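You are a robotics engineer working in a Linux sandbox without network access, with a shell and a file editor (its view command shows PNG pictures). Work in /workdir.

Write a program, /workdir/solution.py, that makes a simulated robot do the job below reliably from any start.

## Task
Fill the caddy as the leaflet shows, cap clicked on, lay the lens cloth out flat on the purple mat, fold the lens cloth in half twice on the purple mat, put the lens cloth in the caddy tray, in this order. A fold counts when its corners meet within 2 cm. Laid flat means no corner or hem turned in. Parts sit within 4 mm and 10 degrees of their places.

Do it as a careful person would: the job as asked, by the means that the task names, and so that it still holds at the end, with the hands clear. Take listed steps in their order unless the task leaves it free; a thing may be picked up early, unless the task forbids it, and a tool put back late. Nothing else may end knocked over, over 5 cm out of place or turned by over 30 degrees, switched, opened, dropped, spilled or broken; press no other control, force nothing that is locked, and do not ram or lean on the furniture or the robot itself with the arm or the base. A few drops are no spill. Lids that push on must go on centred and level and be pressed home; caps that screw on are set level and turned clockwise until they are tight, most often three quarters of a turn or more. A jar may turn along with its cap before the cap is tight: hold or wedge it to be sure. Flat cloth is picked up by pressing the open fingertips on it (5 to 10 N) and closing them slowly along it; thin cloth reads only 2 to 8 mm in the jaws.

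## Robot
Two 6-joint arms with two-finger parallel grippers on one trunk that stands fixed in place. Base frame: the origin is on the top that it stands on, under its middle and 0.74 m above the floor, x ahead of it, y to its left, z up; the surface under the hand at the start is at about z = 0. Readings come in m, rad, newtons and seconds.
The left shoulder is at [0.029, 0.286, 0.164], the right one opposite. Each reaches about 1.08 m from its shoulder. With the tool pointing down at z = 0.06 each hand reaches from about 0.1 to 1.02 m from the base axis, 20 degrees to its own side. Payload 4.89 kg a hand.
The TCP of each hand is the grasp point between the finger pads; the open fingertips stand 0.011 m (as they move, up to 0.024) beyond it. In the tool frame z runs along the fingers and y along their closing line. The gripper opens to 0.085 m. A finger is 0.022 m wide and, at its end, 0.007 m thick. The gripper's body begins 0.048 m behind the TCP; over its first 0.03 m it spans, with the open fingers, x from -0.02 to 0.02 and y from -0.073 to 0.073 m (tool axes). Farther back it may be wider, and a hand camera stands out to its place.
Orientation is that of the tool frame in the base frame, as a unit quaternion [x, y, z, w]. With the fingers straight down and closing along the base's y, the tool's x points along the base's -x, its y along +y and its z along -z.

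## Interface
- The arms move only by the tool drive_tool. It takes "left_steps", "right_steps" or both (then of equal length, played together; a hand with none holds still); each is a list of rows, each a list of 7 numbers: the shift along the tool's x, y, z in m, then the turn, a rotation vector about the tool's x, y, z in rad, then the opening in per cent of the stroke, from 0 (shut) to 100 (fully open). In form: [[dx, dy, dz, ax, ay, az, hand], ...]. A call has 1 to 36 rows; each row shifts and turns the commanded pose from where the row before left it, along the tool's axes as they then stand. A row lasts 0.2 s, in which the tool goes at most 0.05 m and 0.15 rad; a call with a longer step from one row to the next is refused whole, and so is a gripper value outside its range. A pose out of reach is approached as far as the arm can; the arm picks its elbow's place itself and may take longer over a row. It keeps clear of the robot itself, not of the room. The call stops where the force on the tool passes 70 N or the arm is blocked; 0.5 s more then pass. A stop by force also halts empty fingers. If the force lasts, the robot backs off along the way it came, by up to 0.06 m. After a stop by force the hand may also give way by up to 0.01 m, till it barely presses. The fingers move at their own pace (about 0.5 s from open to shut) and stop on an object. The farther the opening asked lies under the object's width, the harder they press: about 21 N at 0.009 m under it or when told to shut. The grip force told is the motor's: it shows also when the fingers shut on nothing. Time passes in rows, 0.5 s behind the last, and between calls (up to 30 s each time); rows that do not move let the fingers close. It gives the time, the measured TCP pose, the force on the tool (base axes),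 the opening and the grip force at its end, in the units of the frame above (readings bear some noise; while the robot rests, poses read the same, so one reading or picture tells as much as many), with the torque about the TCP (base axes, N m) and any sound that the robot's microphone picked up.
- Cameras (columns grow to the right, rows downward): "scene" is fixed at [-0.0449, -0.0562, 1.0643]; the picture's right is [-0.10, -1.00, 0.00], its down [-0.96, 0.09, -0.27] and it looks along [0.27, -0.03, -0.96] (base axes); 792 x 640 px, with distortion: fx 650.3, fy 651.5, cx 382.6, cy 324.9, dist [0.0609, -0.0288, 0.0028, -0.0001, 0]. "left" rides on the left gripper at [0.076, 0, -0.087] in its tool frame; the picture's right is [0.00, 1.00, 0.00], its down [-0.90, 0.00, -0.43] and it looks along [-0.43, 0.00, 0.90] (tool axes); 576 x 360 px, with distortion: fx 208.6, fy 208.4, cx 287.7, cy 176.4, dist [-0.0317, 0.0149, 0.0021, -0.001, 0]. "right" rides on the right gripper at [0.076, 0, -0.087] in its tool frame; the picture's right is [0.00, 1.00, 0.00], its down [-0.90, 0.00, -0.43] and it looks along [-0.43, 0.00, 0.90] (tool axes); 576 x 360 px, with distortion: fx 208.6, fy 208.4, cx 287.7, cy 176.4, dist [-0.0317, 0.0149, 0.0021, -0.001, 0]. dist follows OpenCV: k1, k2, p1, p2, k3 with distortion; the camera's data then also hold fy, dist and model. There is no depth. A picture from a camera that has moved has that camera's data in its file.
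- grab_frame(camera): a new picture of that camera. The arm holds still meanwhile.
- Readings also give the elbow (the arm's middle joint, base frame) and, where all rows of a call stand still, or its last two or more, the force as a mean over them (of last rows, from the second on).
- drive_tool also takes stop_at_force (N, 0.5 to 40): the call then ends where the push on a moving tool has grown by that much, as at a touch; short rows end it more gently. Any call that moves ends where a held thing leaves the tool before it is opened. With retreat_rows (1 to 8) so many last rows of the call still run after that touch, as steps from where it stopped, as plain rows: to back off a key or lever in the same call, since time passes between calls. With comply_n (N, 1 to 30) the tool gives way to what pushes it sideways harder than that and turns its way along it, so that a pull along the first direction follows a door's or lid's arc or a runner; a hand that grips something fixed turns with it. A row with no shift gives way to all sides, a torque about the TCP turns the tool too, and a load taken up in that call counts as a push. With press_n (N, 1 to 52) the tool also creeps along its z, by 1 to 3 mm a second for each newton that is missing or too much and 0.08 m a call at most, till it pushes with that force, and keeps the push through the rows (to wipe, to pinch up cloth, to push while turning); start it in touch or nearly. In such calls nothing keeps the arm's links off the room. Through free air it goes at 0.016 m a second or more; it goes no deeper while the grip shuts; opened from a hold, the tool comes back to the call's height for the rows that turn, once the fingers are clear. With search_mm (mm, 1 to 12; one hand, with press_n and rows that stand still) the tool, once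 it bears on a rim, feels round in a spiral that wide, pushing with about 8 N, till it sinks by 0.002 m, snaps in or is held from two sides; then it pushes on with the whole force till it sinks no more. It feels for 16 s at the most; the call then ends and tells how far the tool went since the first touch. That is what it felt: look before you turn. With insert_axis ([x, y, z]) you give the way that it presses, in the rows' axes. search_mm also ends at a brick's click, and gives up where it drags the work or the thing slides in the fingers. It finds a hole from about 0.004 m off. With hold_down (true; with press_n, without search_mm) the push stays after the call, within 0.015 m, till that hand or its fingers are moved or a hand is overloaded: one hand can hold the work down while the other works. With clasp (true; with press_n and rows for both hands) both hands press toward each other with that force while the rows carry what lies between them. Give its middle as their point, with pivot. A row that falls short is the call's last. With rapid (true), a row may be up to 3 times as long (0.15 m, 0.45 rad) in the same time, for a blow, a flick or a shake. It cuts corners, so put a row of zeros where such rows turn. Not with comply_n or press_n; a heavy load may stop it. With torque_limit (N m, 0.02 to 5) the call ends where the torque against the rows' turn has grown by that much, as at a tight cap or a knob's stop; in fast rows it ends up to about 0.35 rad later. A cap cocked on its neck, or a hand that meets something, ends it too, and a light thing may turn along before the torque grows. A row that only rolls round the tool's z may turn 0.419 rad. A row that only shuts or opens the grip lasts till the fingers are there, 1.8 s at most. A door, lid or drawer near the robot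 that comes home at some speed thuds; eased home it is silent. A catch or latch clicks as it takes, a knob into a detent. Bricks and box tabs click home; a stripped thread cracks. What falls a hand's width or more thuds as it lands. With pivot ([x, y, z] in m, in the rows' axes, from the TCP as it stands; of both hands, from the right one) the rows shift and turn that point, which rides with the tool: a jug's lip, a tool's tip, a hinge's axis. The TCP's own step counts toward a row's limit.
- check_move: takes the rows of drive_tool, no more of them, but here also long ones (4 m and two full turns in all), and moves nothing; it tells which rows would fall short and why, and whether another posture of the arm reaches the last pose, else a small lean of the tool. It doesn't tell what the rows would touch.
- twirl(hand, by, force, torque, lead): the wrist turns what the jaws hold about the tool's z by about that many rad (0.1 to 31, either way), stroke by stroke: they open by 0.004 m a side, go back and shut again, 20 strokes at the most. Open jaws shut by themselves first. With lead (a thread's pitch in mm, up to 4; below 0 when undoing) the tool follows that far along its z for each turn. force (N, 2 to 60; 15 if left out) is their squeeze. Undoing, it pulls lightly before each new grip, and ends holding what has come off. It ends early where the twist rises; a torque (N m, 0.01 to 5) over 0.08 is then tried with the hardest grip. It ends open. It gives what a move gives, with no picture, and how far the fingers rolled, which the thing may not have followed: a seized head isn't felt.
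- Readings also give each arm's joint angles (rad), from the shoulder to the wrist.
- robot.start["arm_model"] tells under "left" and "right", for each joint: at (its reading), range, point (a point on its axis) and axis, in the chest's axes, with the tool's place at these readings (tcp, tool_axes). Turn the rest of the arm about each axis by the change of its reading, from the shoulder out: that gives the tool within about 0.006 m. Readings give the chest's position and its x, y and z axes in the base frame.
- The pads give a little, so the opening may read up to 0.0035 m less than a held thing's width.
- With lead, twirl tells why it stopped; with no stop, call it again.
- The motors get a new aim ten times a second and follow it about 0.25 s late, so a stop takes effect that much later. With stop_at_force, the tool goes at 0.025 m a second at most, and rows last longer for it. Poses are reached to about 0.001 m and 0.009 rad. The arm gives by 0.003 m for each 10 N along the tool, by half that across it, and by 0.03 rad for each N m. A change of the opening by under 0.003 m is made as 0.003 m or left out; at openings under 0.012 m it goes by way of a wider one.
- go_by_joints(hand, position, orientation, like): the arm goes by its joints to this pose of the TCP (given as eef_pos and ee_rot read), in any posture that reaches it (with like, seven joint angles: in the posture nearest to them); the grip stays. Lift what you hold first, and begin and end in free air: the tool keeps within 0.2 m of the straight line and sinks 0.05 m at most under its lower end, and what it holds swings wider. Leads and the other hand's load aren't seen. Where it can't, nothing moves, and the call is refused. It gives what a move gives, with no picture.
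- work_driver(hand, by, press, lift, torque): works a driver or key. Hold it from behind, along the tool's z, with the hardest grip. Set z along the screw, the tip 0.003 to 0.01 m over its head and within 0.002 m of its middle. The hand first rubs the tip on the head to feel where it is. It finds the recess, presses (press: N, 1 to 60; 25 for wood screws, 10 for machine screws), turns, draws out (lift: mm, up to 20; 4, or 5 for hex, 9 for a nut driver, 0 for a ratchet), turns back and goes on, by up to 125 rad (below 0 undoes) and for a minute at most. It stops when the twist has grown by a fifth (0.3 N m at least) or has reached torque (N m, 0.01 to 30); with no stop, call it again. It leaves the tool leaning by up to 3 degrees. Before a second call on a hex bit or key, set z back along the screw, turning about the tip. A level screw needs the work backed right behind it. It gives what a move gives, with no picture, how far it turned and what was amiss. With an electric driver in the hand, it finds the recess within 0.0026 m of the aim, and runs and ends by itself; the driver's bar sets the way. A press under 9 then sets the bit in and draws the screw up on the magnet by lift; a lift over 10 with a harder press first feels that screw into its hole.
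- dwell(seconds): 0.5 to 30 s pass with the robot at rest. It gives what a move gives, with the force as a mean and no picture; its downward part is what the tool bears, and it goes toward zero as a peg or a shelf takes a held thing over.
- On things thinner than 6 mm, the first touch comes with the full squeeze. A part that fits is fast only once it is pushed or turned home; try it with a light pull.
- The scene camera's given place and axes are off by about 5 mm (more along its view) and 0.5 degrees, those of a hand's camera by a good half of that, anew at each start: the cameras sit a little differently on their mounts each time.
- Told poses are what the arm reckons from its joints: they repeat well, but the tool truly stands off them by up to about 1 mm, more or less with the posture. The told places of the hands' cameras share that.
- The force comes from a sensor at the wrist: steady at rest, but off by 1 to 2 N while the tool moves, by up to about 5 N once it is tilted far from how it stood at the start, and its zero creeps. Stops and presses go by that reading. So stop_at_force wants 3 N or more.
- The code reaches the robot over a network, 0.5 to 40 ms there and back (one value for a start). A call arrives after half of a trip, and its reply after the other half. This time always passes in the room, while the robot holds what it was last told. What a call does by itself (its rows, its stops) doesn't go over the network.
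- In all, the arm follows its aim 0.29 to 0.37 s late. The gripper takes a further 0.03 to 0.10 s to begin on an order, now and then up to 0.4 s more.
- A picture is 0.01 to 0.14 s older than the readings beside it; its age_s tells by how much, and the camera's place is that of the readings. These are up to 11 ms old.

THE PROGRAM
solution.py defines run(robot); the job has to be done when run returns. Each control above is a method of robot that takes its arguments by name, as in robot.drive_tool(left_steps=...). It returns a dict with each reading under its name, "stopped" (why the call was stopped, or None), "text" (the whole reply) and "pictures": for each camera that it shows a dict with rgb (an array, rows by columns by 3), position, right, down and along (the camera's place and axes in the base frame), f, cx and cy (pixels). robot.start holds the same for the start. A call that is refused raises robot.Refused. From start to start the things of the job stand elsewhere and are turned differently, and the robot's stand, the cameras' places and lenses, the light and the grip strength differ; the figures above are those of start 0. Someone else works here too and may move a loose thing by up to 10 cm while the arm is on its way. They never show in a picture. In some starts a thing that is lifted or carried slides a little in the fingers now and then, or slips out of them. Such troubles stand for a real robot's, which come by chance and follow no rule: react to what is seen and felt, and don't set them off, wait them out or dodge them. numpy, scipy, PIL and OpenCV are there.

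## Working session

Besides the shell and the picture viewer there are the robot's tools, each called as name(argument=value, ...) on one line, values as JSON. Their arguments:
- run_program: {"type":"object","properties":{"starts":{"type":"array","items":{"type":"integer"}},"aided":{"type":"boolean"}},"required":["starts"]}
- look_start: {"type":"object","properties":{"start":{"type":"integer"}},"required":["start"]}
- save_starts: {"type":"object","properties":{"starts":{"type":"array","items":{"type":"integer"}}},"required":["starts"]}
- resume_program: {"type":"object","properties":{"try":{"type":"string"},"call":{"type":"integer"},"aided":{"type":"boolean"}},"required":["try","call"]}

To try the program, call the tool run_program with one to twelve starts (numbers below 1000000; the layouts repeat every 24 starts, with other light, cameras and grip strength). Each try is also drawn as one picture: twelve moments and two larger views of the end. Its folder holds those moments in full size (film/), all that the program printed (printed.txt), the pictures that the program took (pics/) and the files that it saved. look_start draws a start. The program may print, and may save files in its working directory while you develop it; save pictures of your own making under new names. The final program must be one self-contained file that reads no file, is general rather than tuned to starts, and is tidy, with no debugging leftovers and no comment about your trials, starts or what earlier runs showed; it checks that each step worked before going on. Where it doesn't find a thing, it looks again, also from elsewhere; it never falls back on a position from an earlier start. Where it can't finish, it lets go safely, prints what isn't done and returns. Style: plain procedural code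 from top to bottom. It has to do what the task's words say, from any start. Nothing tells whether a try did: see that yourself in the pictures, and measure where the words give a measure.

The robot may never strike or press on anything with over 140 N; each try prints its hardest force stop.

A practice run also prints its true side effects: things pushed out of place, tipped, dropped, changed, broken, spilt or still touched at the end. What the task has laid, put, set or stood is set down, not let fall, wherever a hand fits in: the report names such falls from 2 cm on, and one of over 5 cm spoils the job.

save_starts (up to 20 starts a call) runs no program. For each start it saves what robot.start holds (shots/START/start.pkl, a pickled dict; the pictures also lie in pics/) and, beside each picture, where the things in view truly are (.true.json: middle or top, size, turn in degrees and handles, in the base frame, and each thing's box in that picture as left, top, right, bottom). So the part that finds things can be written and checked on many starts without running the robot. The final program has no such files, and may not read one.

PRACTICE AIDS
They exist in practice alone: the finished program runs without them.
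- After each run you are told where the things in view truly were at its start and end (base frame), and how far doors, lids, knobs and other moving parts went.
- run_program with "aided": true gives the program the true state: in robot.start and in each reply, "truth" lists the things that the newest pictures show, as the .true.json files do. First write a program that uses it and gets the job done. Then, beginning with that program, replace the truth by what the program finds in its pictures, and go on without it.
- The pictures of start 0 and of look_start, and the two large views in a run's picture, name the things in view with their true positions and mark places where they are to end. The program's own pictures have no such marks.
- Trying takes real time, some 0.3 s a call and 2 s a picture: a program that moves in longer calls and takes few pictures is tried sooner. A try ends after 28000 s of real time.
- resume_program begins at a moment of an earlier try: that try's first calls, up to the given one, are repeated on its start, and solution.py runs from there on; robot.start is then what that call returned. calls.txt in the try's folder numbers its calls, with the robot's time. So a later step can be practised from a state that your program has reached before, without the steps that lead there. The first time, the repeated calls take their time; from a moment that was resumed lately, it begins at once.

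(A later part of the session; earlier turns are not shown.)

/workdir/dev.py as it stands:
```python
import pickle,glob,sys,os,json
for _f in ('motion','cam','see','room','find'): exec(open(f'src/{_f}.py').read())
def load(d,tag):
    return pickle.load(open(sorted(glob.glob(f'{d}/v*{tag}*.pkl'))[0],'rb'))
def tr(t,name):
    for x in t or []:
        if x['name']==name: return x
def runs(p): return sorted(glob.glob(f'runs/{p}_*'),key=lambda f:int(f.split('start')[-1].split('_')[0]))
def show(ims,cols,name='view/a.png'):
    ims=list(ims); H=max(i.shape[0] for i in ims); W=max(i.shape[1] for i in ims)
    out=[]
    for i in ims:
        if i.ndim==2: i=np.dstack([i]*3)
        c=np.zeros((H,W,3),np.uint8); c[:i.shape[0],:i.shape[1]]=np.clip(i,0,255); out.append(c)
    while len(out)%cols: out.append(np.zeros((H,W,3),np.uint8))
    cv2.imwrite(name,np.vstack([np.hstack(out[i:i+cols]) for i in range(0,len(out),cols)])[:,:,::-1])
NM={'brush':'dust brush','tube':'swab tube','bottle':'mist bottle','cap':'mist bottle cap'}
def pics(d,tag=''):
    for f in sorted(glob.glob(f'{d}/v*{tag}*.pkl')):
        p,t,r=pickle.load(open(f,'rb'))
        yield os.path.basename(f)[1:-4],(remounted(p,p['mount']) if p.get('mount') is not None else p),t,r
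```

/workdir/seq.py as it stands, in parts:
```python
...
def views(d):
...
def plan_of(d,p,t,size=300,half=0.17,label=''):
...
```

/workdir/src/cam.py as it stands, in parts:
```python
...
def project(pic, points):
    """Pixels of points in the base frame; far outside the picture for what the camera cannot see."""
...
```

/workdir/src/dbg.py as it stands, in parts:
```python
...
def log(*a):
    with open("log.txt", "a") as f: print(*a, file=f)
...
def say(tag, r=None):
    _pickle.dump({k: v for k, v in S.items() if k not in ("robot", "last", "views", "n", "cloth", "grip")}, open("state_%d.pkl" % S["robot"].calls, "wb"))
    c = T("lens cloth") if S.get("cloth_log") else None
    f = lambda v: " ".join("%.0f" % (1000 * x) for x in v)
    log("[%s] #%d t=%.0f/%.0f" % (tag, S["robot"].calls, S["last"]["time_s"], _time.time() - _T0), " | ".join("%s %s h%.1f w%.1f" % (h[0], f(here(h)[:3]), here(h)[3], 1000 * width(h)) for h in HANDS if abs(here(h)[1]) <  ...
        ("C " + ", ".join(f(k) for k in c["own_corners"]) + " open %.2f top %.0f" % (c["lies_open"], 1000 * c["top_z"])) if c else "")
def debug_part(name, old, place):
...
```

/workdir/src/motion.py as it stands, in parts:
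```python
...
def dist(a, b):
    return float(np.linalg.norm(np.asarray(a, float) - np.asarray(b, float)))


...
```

```bash
cd /workdir && grep -v "^caddy\|^part\|^slide\|^clear" runs/037_start57/log.txt | cut -c1-200 | sed -n '30,75p'
```

```text
   area 0.533 lacks [69, 84, 69, 152, 140, 13] blunt [22, 1, 4, 8]
plan 5.6 1
[pinch] #146 t=249/535 l 247 76 45 h1.5 w2.8 | r 432 27 45 h1.0 w3.6  C 218 -137 11, 299 -115 3, 442 30 7, 235 84 5 open 0.47 top 44
[taut] #148 t=254/553 l 170 73 330 h0.2 w2.8 | r 171 -113 329 h-0.3 w2.0 stopped in row 3 (left hand): the force on the tool changed by as much C 157 130 112, 138 -92 75, 178 -117 290, 174 88 290 open
[stroked] #153 t=266/582 l 440 92 23 h0.2 w57.2 | r 441 -142 23 h-0.3 w57.2  C 213 109 3, 187 -105 3, 438 -123 3, 436 85 3 open 0.78 top 27
[view] #156 t=271/587 l 410 341 299 h-1.6 w85.2 | r 321 -39 361 h-0.0 w85.2  C 213 109 3, 187 -105 3, 438 -123 3, 435 89 3 open 0.78 top 29
   area 0.785 lacks [2, 52, 39, 67, 40, 23] blunt [7, 0, 0, 1]
plan 3.6 -1
[pinch] #164 t=290/623 l 221 90 46 h-3.3 w0.4 | r 199 -77 47 h3.0 w2.8  C 210 111 3, 188 -87 3, 438 -123 3, 435 89 3 open 0.78 top 34
[pinch] #168 t=299/649 l 221 90 46 h-3.3 w2.8 | r 199 -77 47 h3.0 w2.8  C 207 87 3, 188 -87 3, 438 -123 3, 435 89 3 open 0.76 top 36
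[taut] #170 t=304/661 l 490 66 331 h-3.1 w2.8 | r 491 -104 330 h3.1 w2.8 stopped in row 4 (left hand): the force on the tool changed by as much C 481 56 290, 483 -113 291, 509 -144 81, 513 92 100 open
[stroked] #175 t=316/695 l 220 85 22 h-3.1 w56.8 | r 221 -134 23 h3.1 w57.6  C 206 75 3, 208 -141 8, 471 -164 4, 442 89 3 open 0.88 top 25
[view] #178 t=323/703 l 407 341 301 h-1.6 w85.2 | r 320 -40 361 h0.0 w85.2  C 206 75 3, 208 -141 8, 471 -164 4, 442 89 3 open 0.88 top 25
   area 0.883 lacks [13, 47, 41, 30, 21, 13] blunt [8, 5, 12, 9]
  check: left hand would fall short: row 6, 7, 8, 9 (row 6: the arm would meet the other arm; short by 0.023 m and 0.017 rad; another posture of the arm reache
plan 4.6 1
[pinch] #185 t=338/728 l 454 64 45 h0.5 w2.8 | r 465 -127 46 h-0.1 w2.8  C 212 78 3, 209 -146 5, 479 -141 19, 455 77 3 open 0.82 top 36
[taut] #187 t=343/740 l 170 73 329 h0.5 w2.8 | r 172 -114 330 h-0.1 w2.8 stopped in row 3 (right hand): the force on the tool changed by as muc C 185 72 82, 158 -130 75, 189 -124 294, 173 84 284 open 
[stroked] #192 t=355/779 l 440 94 22 h0.5 w56.8 | r 441 -143 23 h-0.1 w56.8  C 224 86 3, 186 -137 3, 457 -166 3, 431 90 3 open 0.89 top 23
[view] #195 t=360/784 l 410 340 300 h-1.6 w85.2 | r 320 -39 359 h0.0 w85.2  C 224 86 3, 186 -137 3, 456 -165 3, 431 91 3 open 0.89 top 23
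   area 0.889 lacks [8, 40, 40, 10, 23, 30] blunt [6, 13, 5, 12]
[drawn] #201 t=370/797 l 443 101 78 h-1.6 w30.0 | r 444 -149 77 h-1.6 w29.6  C 225 87 3, 208 -136 3, 479 -163 3, 467 107 3 open 0.92 top 17
[view] #203 t=373/801 l 409 339 301 h-1.6 w85.2 | r 321 -39 361 h0.0 w84.8  C 225 87 3, 208 -136 3, 479 -163 3, 467 107 3 open 0.92 top 17
   area 0.930 lacks [8, 22, 33, 1, 21, 19] blunt [7, 5, 8, 3]
  check: left hand would fall short: row 6, 7, 8, 9 (row 6: the arm would meet the other arm; short by 0.012 m and 0.0 rad; another posture of the arm reaches 
plan 2.4 1
[pinch] #210 t=388/830 l 469 80 45 h0.1 w2.0 | r 471 -126 45 h-0.0 w0.0  C 226 87 3, 211 -135 3, 485 -153 3, 442 87 14 open 0.89 top 36
[pinch] #214 t=398/852 l 469 78 46 h0.1 w2.0 | r 470 -124 45 h-0.0 w2.8  C 227 88 3, 214 -135 3, 484 -129 8, 441 83 13 open 0.85 top 36
[taut] #216 t=402/865 l 171 78 330 h0.1 w2.0 | r 171 -120 331 h-0.0 w2.8 stopped in row 3 (left hand): the force on the tool changed by as much C 167 91 105, 160 -112 80, 185 -123 293, 144 83 294 open
[stroked] #221 t=415/901 l 439 99 23 h0.0 w57.6 | r 441 -148 22 h-0.0 w57.2  C 227 90 3, 189 -122 3, 454 -122 3, 412 76 3 open 0.82 top 28
[view] #224 t=419/909 l 410 340 300 h-1.6 w85.2 | r 321 -38 361 h-0.0 w85.2  C 227 90 3, 189 -122 3, 453 -123 3, 412 76 3 open 0.82 top 29
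   area 0.826 lacks [10, 63, 40, 65, 40, 30] blunt [7, 1, 2, 6]
  check: left hand would fall short: row 6, 7, 8, 9 (row 6: the arm would meet the other arm; short by 0.043 m and 0.035 rad; another posture of the arm reache
plan 4.5 -1
  #232 t=433 STOP stopped in row 2 (left hand): the held thing left the tool; the commanded pose is now the measured one []
[pinch] #232 t=433/929 l 208 71 45 h-3.2 w0.0 | r 198 -92 46 h3.2 w2.4  C 229 97 3, 189 -108 3, 453 -123 3, 412 76 3 open 0.80 top 34
[pinch] #237 t=444/955 l 208 69 45 h-3.2 w3.2 | r 198 -90 46 h3.2 w2.4  C 205 106 5, 189 -104 3, 453 -123 3, 412 76 3 open 0.78 top 35
[taut] #239 t=448/967 l 491 58 328 h-3.2 w2.8 | r 491 -98 329 h3.3 w2.4 stopped in row 3 (left hand): the force on the tool changed by as much C 486 56 268, 482 -99 283, 499 -116 76, 511 91 100 open 0
[stroked] #244 t=461/1002 l 220 83 23 h-3.2 w57.2 | r 222 -133 23 h3.3 w56.8  C 221 41 2, 221 -126 3, 473 -129 3, 436 88 3 open 0.76 top 30
[view] #247 t=468/1010 l 408 342 300 h-1.6 w85.2 | r 321 -39 359 h0.0 w84.8  C 214 45 4, 221 -127 3, 473 -129 3, 436 88 3 open 0.76 top 30
   area 0.765 lacks [10, 60, 69, 54, 40, 14] blunt [5, 1, 15, 4]
plan 6.0 1
[pinch] #254 t=485/1048 l 450 -120 48 h-1.8 w3.2 | r 256 -122 46 h-1.6 w3.2  C 214 45 3, 232 -123 4, 448 -129 23, 436 88 3 open 0.74 top 40
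[taut] #256 t=490/1064 l 168 75 327 h-0.2 w3.2 | r 171 -115 330 h-0.0 w2.8 stopped in row 3 (left hand): the force on the tool changed by as much C 170 -133 82, 173 -142 290, 177 73 303, 153 89 104 op
[stroked] #261 t=502/1095 l 440 95 22 h-0.2 w56.8 | r 442 -143 23 h-0.0 w57.2  C 185 -144 6, 435 -157 9, 449 64 3, 221 97 3 open 0.87 top 24
[view] #264 t=506/1103 l 411 340 301 h-1.6 w85.2 | r 320 -40 360 h-0.0 w85.2  C 185 -144 6, 435 -158 6, 448 68 4, 221 97 3 open 0.87 top 23
```

```bash
cd /workdir && grep -A70 "sits bottle" runs/037_start48/log.txt | cut -c1-170 | head -50; grep -B8 -A8 "SPREAD 14.8" runs/037_start52/log.txt | cut -c1-220
```

```text
sits bottle [-0.5  0.3]
part cap survey err [-0.6 -1. ] close err along 0.2 across -0.7 
clearance 0.015 cloth 0.00
[shut] #71 t=100/115 r 372 200 29 h0.8 w22.7  
part cap survey err [0.7 0.7] close err along 0.4 across -0.5 
  #73 t=102 STOP stopped in row 5 (right hand): the held thing left the tool; the commanded pose is now the measured one []
part cap survey err [71.7 47.7] close err along -1.0 across -0.4 
part cap survey err [-0.4 -1. ] close err along -1.0 across -1.4 
clearance 0.015 cloth 0.00
[shut] #84 t=110/126 r 301 150 28 h1.1 w25.2  
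part cap survey err [-5.3 -9.6] close err along -1.7 across -0.3 
caddy [ 0.3005 -0.3329  0.0024] 0.41 1.00
slide [ 0.00984199  0.         -0.        ]
[down] #90 t=119/141 r 385 -258 130 h0.0 w25.2  
[search] #91 t=136/162 r 385 -256 130 h-0.0 w25.2  
caddy [ 0.3006 -0.3331  0.0024] 0.40 1.00
slide [ 0.00984199  0.         -0.        ]
[down] #95 t=142/172 r 385 -258 130 h0.0 w25.2  
[search] #96 t=159/197 r 386 -258 130 h0.0 w25.2  
caddy [ 0.3006 -0.3329  0.0019] 0.41 1.00
slide [ 0.00984199  0.         -0.        ]
[down] #100 t=165/207 r 385 -258 130 h0.0 w25.2  
[search] #101 t=182/230 r 385 -257 129 h0.0 w25.2  
part cap survey err [ 1.2 -9.1] close err along -0.9 across -1.1 
clearance 0.015 cloth 0.00
[shut] #111 t=196/247 r 359 67 28 h0.8 w32.4  
part cap survey err [-0.8 -0.4] close err along -0.8 across -0.5 
clearance 0.015 cloth 0.00
[shut] #119 t=204/256 r 360 66 28 h0.8 w32.4  
part cap survey err [-1.2  0.1] close err along -0.5 across -1.2 
clearance 0.015 cloth 0.00
[shut] #127 t=212/264 r 362 64 27 h0.8 w32.4  
part cap survey err [0.5 1.8] close err along 0.2 across -0.8 
clearance 0.015 cloth 0.00
[shut] #135 t=220/273 r 361 63 28 h0.8 w32.4  
part cap survey err [-0.3 -0.5] close err along -0.1 across -1.2 
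clearance 0.015 cloth 0.00
[shut] #143 t=227/282 r 363 62 28 h0.8 w32.4  
TROUBLE the cap could not be put in its place
[end] #145 t=230/284 r 363 63 151 h0.8 w35.3  
   area 0.248 lacks [137, 199, 141, 143, 193, 135] blunt [2, 8, 10, 2]
[quarter] #230 t=426/811 l 410 339 300 h-1.6 w85.3 | r 342 -30 100 h-1.6 w85.3  C 378 18 6, 366 21 14, 368 19 14, 370 17 3 open 0.25 top 27
SPREAD 12.4
  check: right hand would fall short: row 15, 16, 17, 18 (row 15: the arm would meet the robot's body; short by 0.041 m and 0.0 rad; no clear posture reaches t
  check: right hand would fall short: row 16, 17, 18 (row 16: the arm would meet the robot's body; short by 0.008 m and 0.0 rad; no clear posture reaches the l
[gripped] #242 t=457/849 l 306 -96 49 h-3.2 w2.9  C 378 20 5, 367 23 14, 370 20 13, 370 17 3 open 0.24 top 41
[in tray] #244 t=464/871 l 271 -391 36 h-3.2 w3.2  C 354 -275 8, 341 -275 17, 348 -288 16, 342 -278 5 open 0.25 top 31
[tray] #249 t=470/888 l 271 -391 140 h-3.2 w40.3  C 354 -275 8, 341 -274 17, 348 -287 15, 342 -278 5 open 0.27 top 29
SPREAD 14.8 None
  #250 t=477 STOP stopped in row 25 (left hand): the force on the tool passed its limit at 70 N (the readings are from after the stop); the commanded pose is now the measured one []
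[pinch] #263 t=512/957 l 638 440 354 h-1.0 w40.3 | r 331 -381 51 h-0.2 w5.0  C 360 -290 7, 350 -294 17, 358 -309 12, 341 -277 5 open 0.24 top 42
[view] #272 t=531/1023 l 411 339 300 h-1.6 w85.0 | r 320 -40 359 h0.0 w85.3  C 328 -80 10, 313 -77 17, 337 -115 7, 357 -76 25 open 0.19 top 56
   area 0.179 lacks [189, 214, 146, 151, 236, 147] blunt [4, 1, 4, 1]
[view] #274 t=533/1026 l 410 340 300 h-1.6 w85.0 | r 320 -41 360 h0.0 w85.3  C 328 -80 10, 313 -77 17, 337 -115 7, 357 -76 25 open 0.19 top 56
   area 0.179 lacks [186, 214, 145, 153, 236, 149] blunt [7, 2, 4, 1]
[pinch] #288 t=571/1078 r 341 -102 47 h-0.2 w1.4  C 326 -72 7, 309 -70 16, 340 -102 22, 360 -74 3 open 0.19 top 55
[view] #297 t=593/1116 l 410 339 300 h-1.6 w85.0 | r 320 -40 360 h0.0 w85.0  C 297 144 2, 191 23 12, 286 -172 30, 274 77 22 open 0.51 top 30
```

```bash
cd /workdir && grep -c "left the tool" runs/01[2345]_*/log.txt | grep -v ":0"; for d in runs/037_*; do awk '/sits cap/{exit} /left the tool/{print FILENAME, $0}' $d/log.txt | cut -c1-120; done; grep -h "^slide" runs/01[45]_*/log.txt runs/037_*/log.txt | awk '{gsub(/[\[\]]/,""); print $3}' | sort | uniq -c; cat > /tmp/u6.py <<'E'
exec(open('dev.py').read())
ims=[]
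for d in runs(sys.argv[1]):
    P=list(pics(d,''))
    for k in [i for i,x in enumerate(P) if 'sideY' in x[0]]:
        for n,p,t,r in P[k-3:k+1]:
            K=np.array(tr(t,'lens cloth')['own_corners']); px=project(p,K); m=px.mean(0).astype(int)
            x0,y0=np.clip(m[0]-55,0,576-110),np.clip(m[1]-40,0,360-80)
            im=cv2.resize(p['rgb'][y0:y0+80,x0:x0+110],None,fx=3,fy=3,interpolation=cv2.INTER_CUBIC)
            for q in px: cv2.circle(im,(int((q[0]-x0+.5)*3),int((q[1]-y0+.5)*3)),2,(255,0,0),-1)
            cv2.putText(im,d.split('start')[-1]+':'+n[10:]+' %.0f'%(1000*max(dist(a[:2],b[:2]) for a in K for b in K)),(3,14),0,0.45,(255,0,0),1); ims.append(im)
show(ims[int(sys.argv[2])*4:int(sys.argv[3])*4],4)
E
python3 /tmp/u6.py 037 0 8
```

```text
runs/015_start3/log.txt:2
runs/037_start48/log.txt   #73 t=102 STOP stopped in row 5 (right hand): the held thing left the tool; the commanded pos
runs/037_start54/log.txt   #86 t=115 STOP stopped in row 4 (right hand): the held thing left the tool; the commanded pos
     70 0.
      6 0.00000000e+00
      6 0.002
      1 0.004
      2 2.00000000e-03
```

View /workdir/view/a.png

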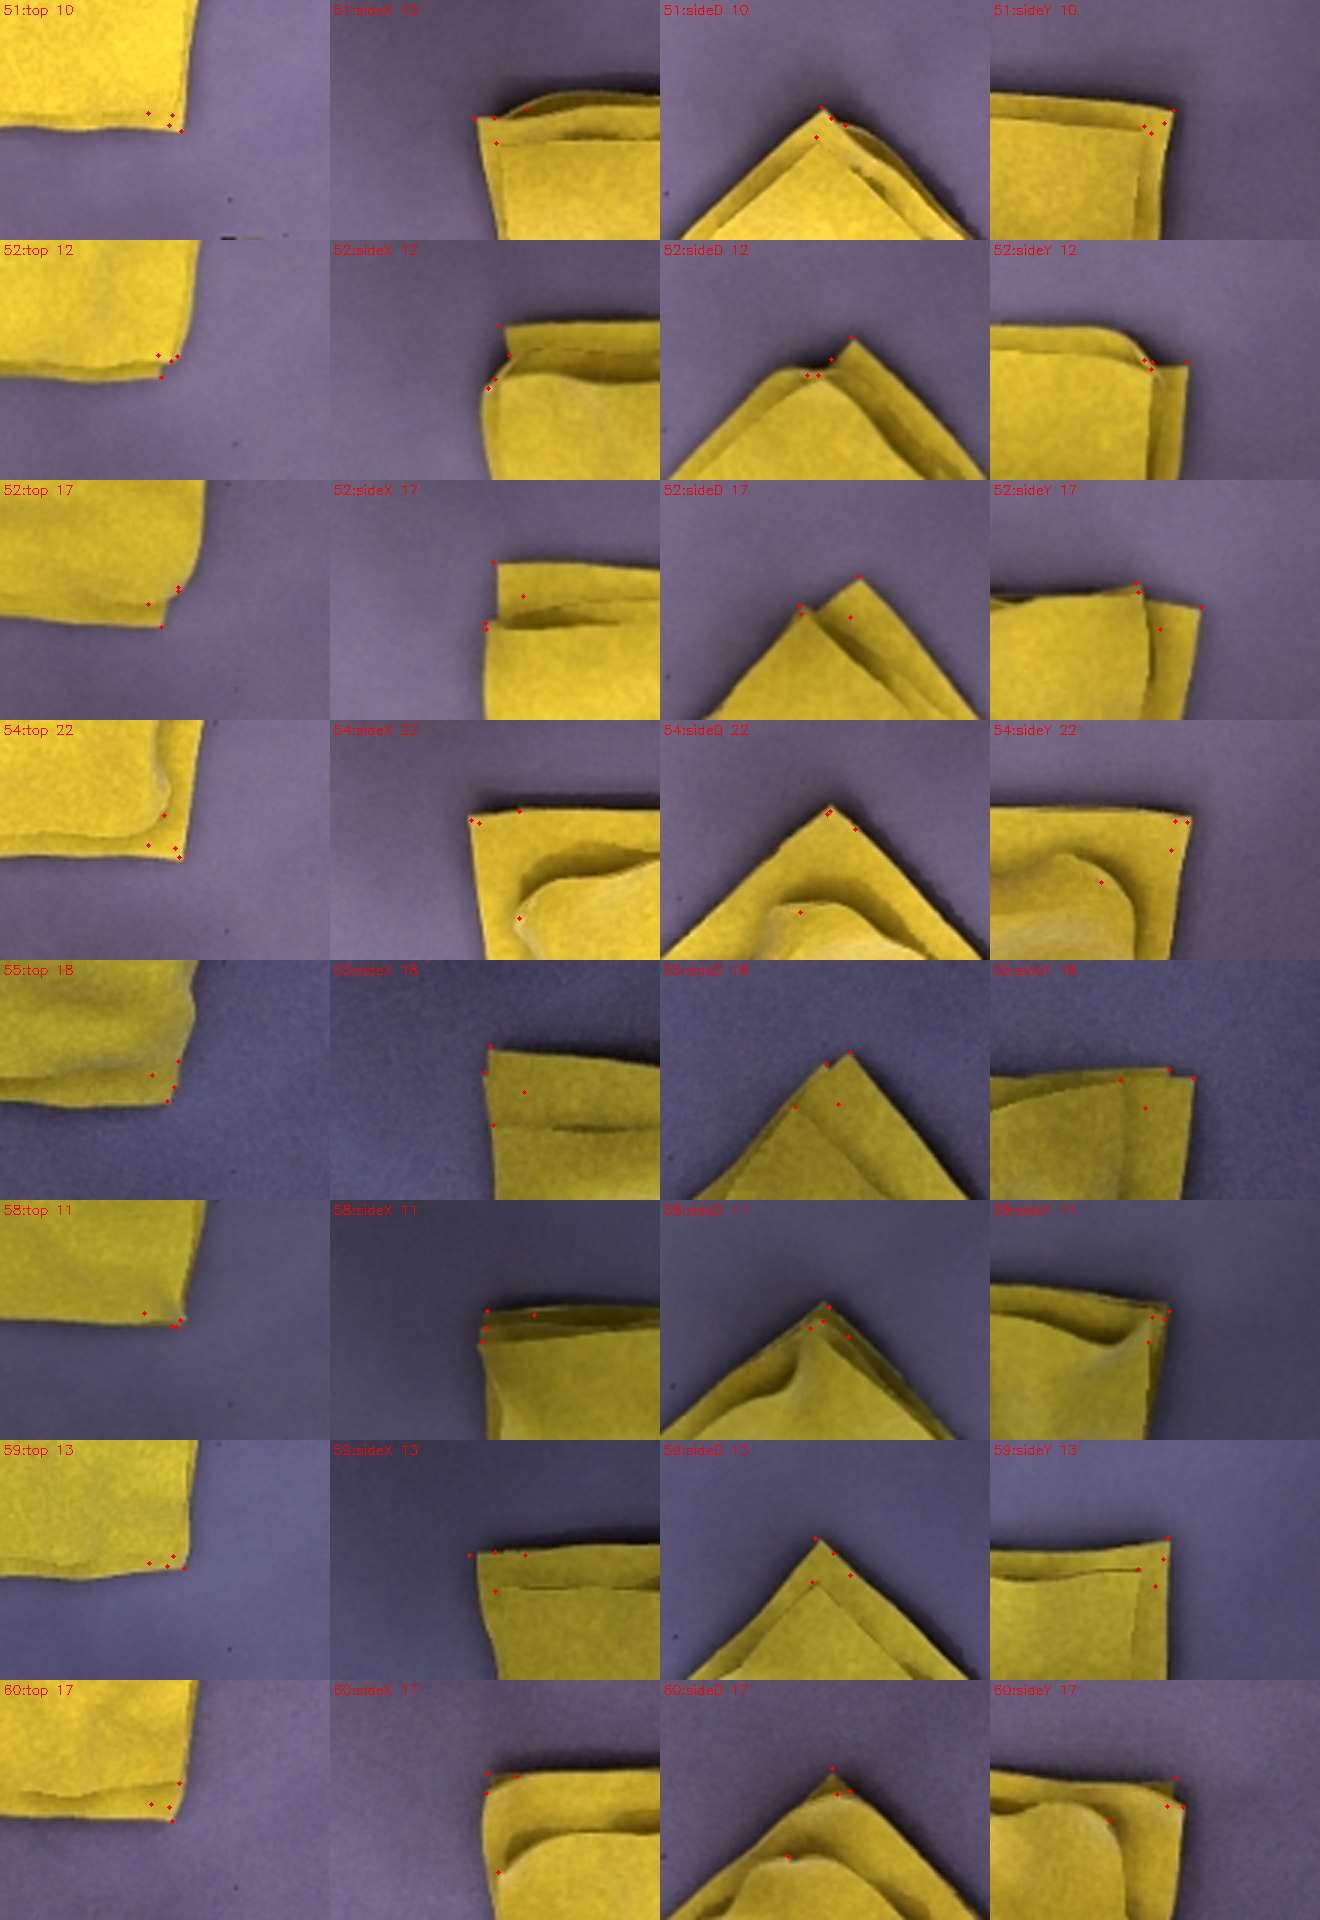

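```bash
cd /workdir && cat > lay.py <<'E'
import sys,glob,re,numpy as np
def C(l): return np.array([[float(x) for x in k.split()] for k in re.search(r' C (.*) open',l)[1].split(',')])
def sp(K,n): return max(np.linalg.norm(a[:n]-b[:n]) for a in K for b in K)
for d in sorted(glob.glob(f'runs/{sys.argv[1]}_*'),key=lambda f:int(f.split('start')[-1].split('_')[0])):
    idx=None
    for l in open(d+'/log.txt'):
        if l.startswith('[strip]'):
            K=C(l); o=np.argsort(K[:,1]); B=o[:2]; A=o[2:]     # drag -y: which half is on top is found below
            f=lambda P: P[np.argsort(K[P,0])]
            idx=[*f(A),*f(B)[::-1]]; s=K[idx]
        elif idx and re.match(r'\[(quarter|tray|patted|gripped|in tray|tidied)',l) and (len(sys.argv)<3 or re.match(r'\[(%s)'%sys.argv[2],l)):
            K=C(l)[idx]; 
            if l.startswith('[quarter'): print(d.split('start')[-1],'fold1 U-L: +y',s[0]-s[1],'-y',s[3]-s[2])
            print('   %-9s'%l[1:l.index(']')],' | '.join('%s %3.0f %3.0f z%2.0f'%(n,*(k-K[1])[:2],k[2]) for n,k in zip(('U+','L+','L-','U-'),K)),' 2D %.0f 3D %.0f'%(sp(K,2),sp(K,3)))
E
python3 lay.py 037 'quarter|tray'
```

```text
51 fold1 U-L: +y [-8. -1.  2.] -y [-3.  0. 12.]
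   quarter   U+  -6  -4 z15 | L+   0   0 z16 | L-  -1  -4 z13 | U-  -2 -10 z 3  2D 10 3D 17
   tray      U+  -2 -11 z17 | L+   0   0 z21 | L-  -4  -3 z17 | U-   1 -14 z 5  2D 14 3D 21
52 fold1 U-L: +y [-2.  2.  1.] -y [-7.  2.  4.]
   quarter   U+  -2   2 z14 | L+   0   0 z14 | L-  10  -1 z 6 | U-   2  -2 z 3  2D 12 3D 15
   tray      U+  -7  13 z17 | L+   0   0 z15 | L-   6  12 z 8 | U-  -6   9 z 5  2D 15 3D 16
52 fold1 U-L: +y [-3.  1.  3.] -y [-7.  2.  6.]
   quarter   U+   0  -1 z 7 | L+   0   0 z 3 | L-  16  -5 z 5 | U-   7 -11 z 3  2D 17 3D 17
   tray      U+   7  -9 z 9 | L+   0   0 z 6 | L-  15  -3 z 7 | U-   5 -11 z 5  2D 15 3D 15
54 fold1 U-L: +y [-13.  -9.   9.] -y [-5.  2.  2.]
   quarter   U+ -20 -10 z21 | L+   0   0 z12 | L-  -2  -1 z 8 | U-  -1 -10 z 3  2D 22 3D 26
55 fold1 U-L: +y [-4. -8.  2.] -y [-10.   1.   1.]
   quarter   U+ -18   1 z 7 | L+   0   0 z 3 | L-  -6   2 z 3 | U- -11  -7 z 3  2D 18 3D 18
   tray      U+ -14 -11 z10 | L+   0   0 z 5 | L-  -6   2 z 5 | U-  -3 -14 z 5  2D 18 3D 18
58 fold1 U-L: +y [-9. -1.  2.] -y [-5.  1.  4.]
   quarter   U+  -3   1 z15 | L+   0   0 z14 | L-   2   0 z 9 | U-  -1 -10 z 3  2D 11 3D 16
   tray      U+   0 -10 z14 | L+   0   0 z19 | L-   3   0 z10 | U-   1 -10 z 5  2D 10 3D 17
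59 fold1 U-L: +y [-7. -5.  4.] -y [-5.  0.  2.]
   quarter   U+  -7  -6 z10 | L+   0   0 z 6 | L-   0  -6 z 4 | U-  -1 -13 z 3  2D 13 3D 13
   tray      U+  -5 -10 z12 | L+   0   0 z 8 | L-   1  -4 z 7 | U-  -1 -10 z 5  2D 11 3D 12
60 fold1 U-L: +y [-10.  -5.   5.] -y [-6. -1.  3.]
   quarter   U+ -17  -1 z22 | L+   0   0 z17 | L-   0   2 z 4 | U-  -1  -5 z 3  2D 17 3D 25
   tray      U+ -15  -7 z24 | L+   0   0 z20 | L-   0   3 z 5 | U-   1  -7 z 5  2D 18 3D 26
```

```bash
cd /workdir && cat > /tmp/u7.py <<'E'
exec(open('lay.py').read().split('for d in')[0])
for d in sorted(glob.glob(f'runs/037_*')):
    if d[-2:] not in '51 54 58 60 55 59': continue
    out=[]
    for l in open(d+'/log.txt'):
        if re.match(r'\[(view|drawn|stroked|held|laid|strip|quarter|hang)',l) and ' C ' in l and float(re.search(r'open (\S+)',l)[1])>0.2:
            out.append(l[1:4]+' '+','.join('%.0f'%z for z in C(l)[:,2]))
    k=[i for i,o in enumerate(out) if o.startswith('hel')][0]
    print(d[-2:],' | '.join(out[k-7:k+11]))
E
python3 /tmp/u7.py; cat > /tmp/u8.py <<'E'
exec(open('dev.py').read())
ims=[]
for d in runs('037'):
    P=list(pics(d,''))
    for k in [i for i,x in enumerate(P) if 'top' in x[0]][:1]:
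        for n,p,t,r in (P[k-5],P[k+1]):
            im=p['rgb'][20:260,88:488].astype(float); im=np.clip(im*215/np.percentile(im[...,0],97),0,255).astype(np.uint8)
            im=cv2.resize(im,None,fx=1.2,fy=1.2,interpolation=cv2.INTER_CUBIC)
            cv2.putText(im,d.split('start')[-1]+':'+n,(3,14),0,0.45,(255,0,0),1); ims.append(im)
show(ims,4)
E
python3 /tmp/u8.py
```

```text
51 vie 3,13,3,3 | dra 6,18,3,3 | vie 6,18,3,3 | dra 5,20,3,3 | vie 5,20,3,3 | dra 5,17,6,3 | vie 5,17,6,3 | hel 3,18,4,3 | lai 15,3,3,5 | str 14,3,3,5 | dra 15,3,3,5 | str 15,3,3,5 | vie 15,3,3,5 | hel 15,3,3,5 | lai 3,13,16,15 | vie 3,13,16,15 | qua 3,13,16,15
54 vie 3,9,3,14 | dra 3,9,3,3 | vie 3,9,3,3 | dra 3,9,3,20 | vie 3,9,3,20 | dra 3,9,3,11 | vie 3,9,3,11 | hel 3,9,3,14 | lai 7,3,5,18 | str 7,3,5,18 | dra 9,3,5,18 | str 9,3,5,18 | vie 9,3,5,18 | hel 8,3,5,17 | lai 12,8,3,21 | vie 12,8,3,21 | qua 12,8,3,21 | vie 12,8,3,21
55 vie 3,3,11,3 | dra 3,3,6,3 | vie 3,3,6,3 | str 3,3,5,3 | vie 3,3,4,3 | dra 3,3,4,3 | vie 3,3,4,3 | hel 3,3,4,3 | lai 5,3,3,3 | str 5,3,3,3 | dra 5,5,3,3 | str 5,5,3,3 | dra 5,5,3,4 | str 5,5,3,4 | vie 5,5,3,4 | hel 5,5,3,3 | lai 3,7,3,3 | vie 3,7,3,3
58 vie 3,3,30,3 | str 3,3,26,4 | vie 3,3,26,4 | dra 3,3,18,3 | vie 3,3,17,3 | dra 3,3,21,3 | vie 3,3,21,3 | hel 3,3,20,3 | lai 5,3,3,7 | str 5,3,3,6 | dra 7,5,4,8 | str 7,5,4,8 | vie 7,5,4,8 | hel 7,8,4,8 | lai 20,20,9,3 | vie 15,14,9,3 | qua 15,14,9,3
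59 vie 16,9,6,4 | str 4,3,9,2 | vie 3,3,9,5 | dra 7,3,11,6 | vie 7,3,11,6 | dra 6,3,10,6 | vie 6,3,10,6 | hel 6,4,11,5 | lai 5,3,3,7 | str 5,3,3,7 | dra 5,3,3,7 | str 5,3,3,7 | vie 5,3,3,7 | hel 5,3,3,6 | lai 3,5,6,9 | vie 3,4,6,10 | qua 3,4,6,10
60 vie 3,3,8,11 | dra 3,3,8,13 | vie 3,3,8,13 | dra 3,3,9,12 | vie 3,3,9,12 | dra 3,3,7,14 | vie 3,3,7,14 | hel 3,3,7,13 | lai 11,7,10,16 | str 11,7,10,16 | dra 12,8,11,17 | str 12,8,11,17 | vie 12,8,11,17 | hel 11,8,10,16 | lai 17,4,3,22 | vie 17,4,3,22 | qua 17,4,3,22
```

View /workdir/view/a.png

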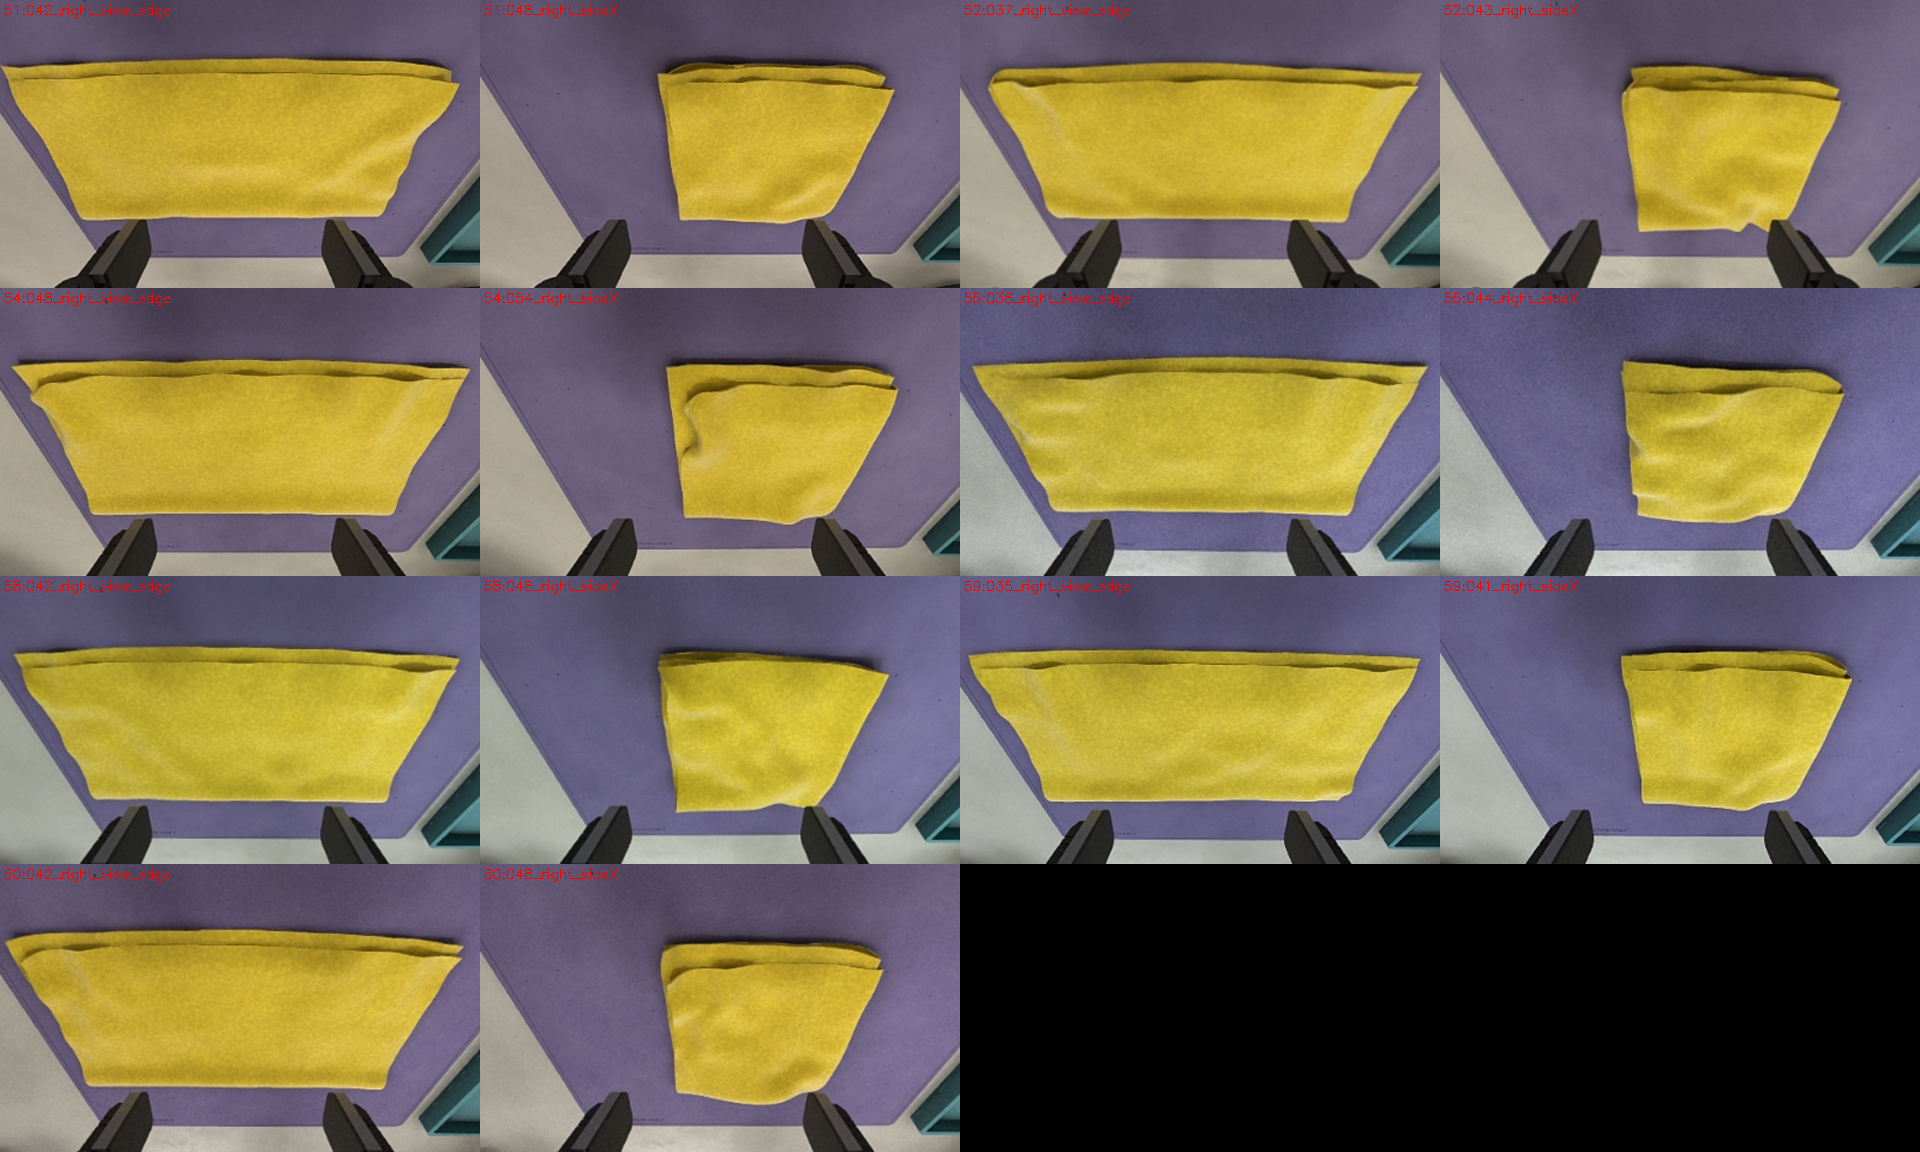

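```bash
cd /workdir && cat /tmp/t7.py; python3 - <<'E'
exec(open('dev.py').read())
exec(open('seq.py').read().split("if __name__")[0])
ims=[]
for s,a,b in ((50,5,13),(54,10,16),(57,3,11),(62,3,7),(62,11,14),(65,2,8),(60,3,8)):
    d=f'runs/037_start{s}'
    for act,k,n,p,t in views(d)[a:b]:
        ims.append(plan_of(d,p,t,240,label='%d %s'%(s,act[:3])))
show(ims,8)
E
```

```text
exec(open('dev.py').read())
import re
exec(open('seq.py').read().split("if __name__")[0])
ims=[]
for spec in sys.argv[2:]:
    s,rng=spec.split(':',1); d=f'runs/{sys.argv[1]}_start{s}'
    names=[]; cur=''
    for l in open(d+'/log.txt'):
        if l.startswith('VARIANT'): cur=l.split()[1]
        elif l.startswith('DRAG'): w=l.split(); cur=(cur if cur!='out' else w[5]+w[1])+w[2][0]
        elif l.startswith('[view]'): names.append(cur); cur='out'
    V=list(zip(names,views(d)))
    for nm,(a,k,n,p,t) in eval('V['+rng+']'):
        ims.append(plan_of(d,p,t,300,label='%s:%s #%d'%(s,nm,k)))
show(ims,5)
```

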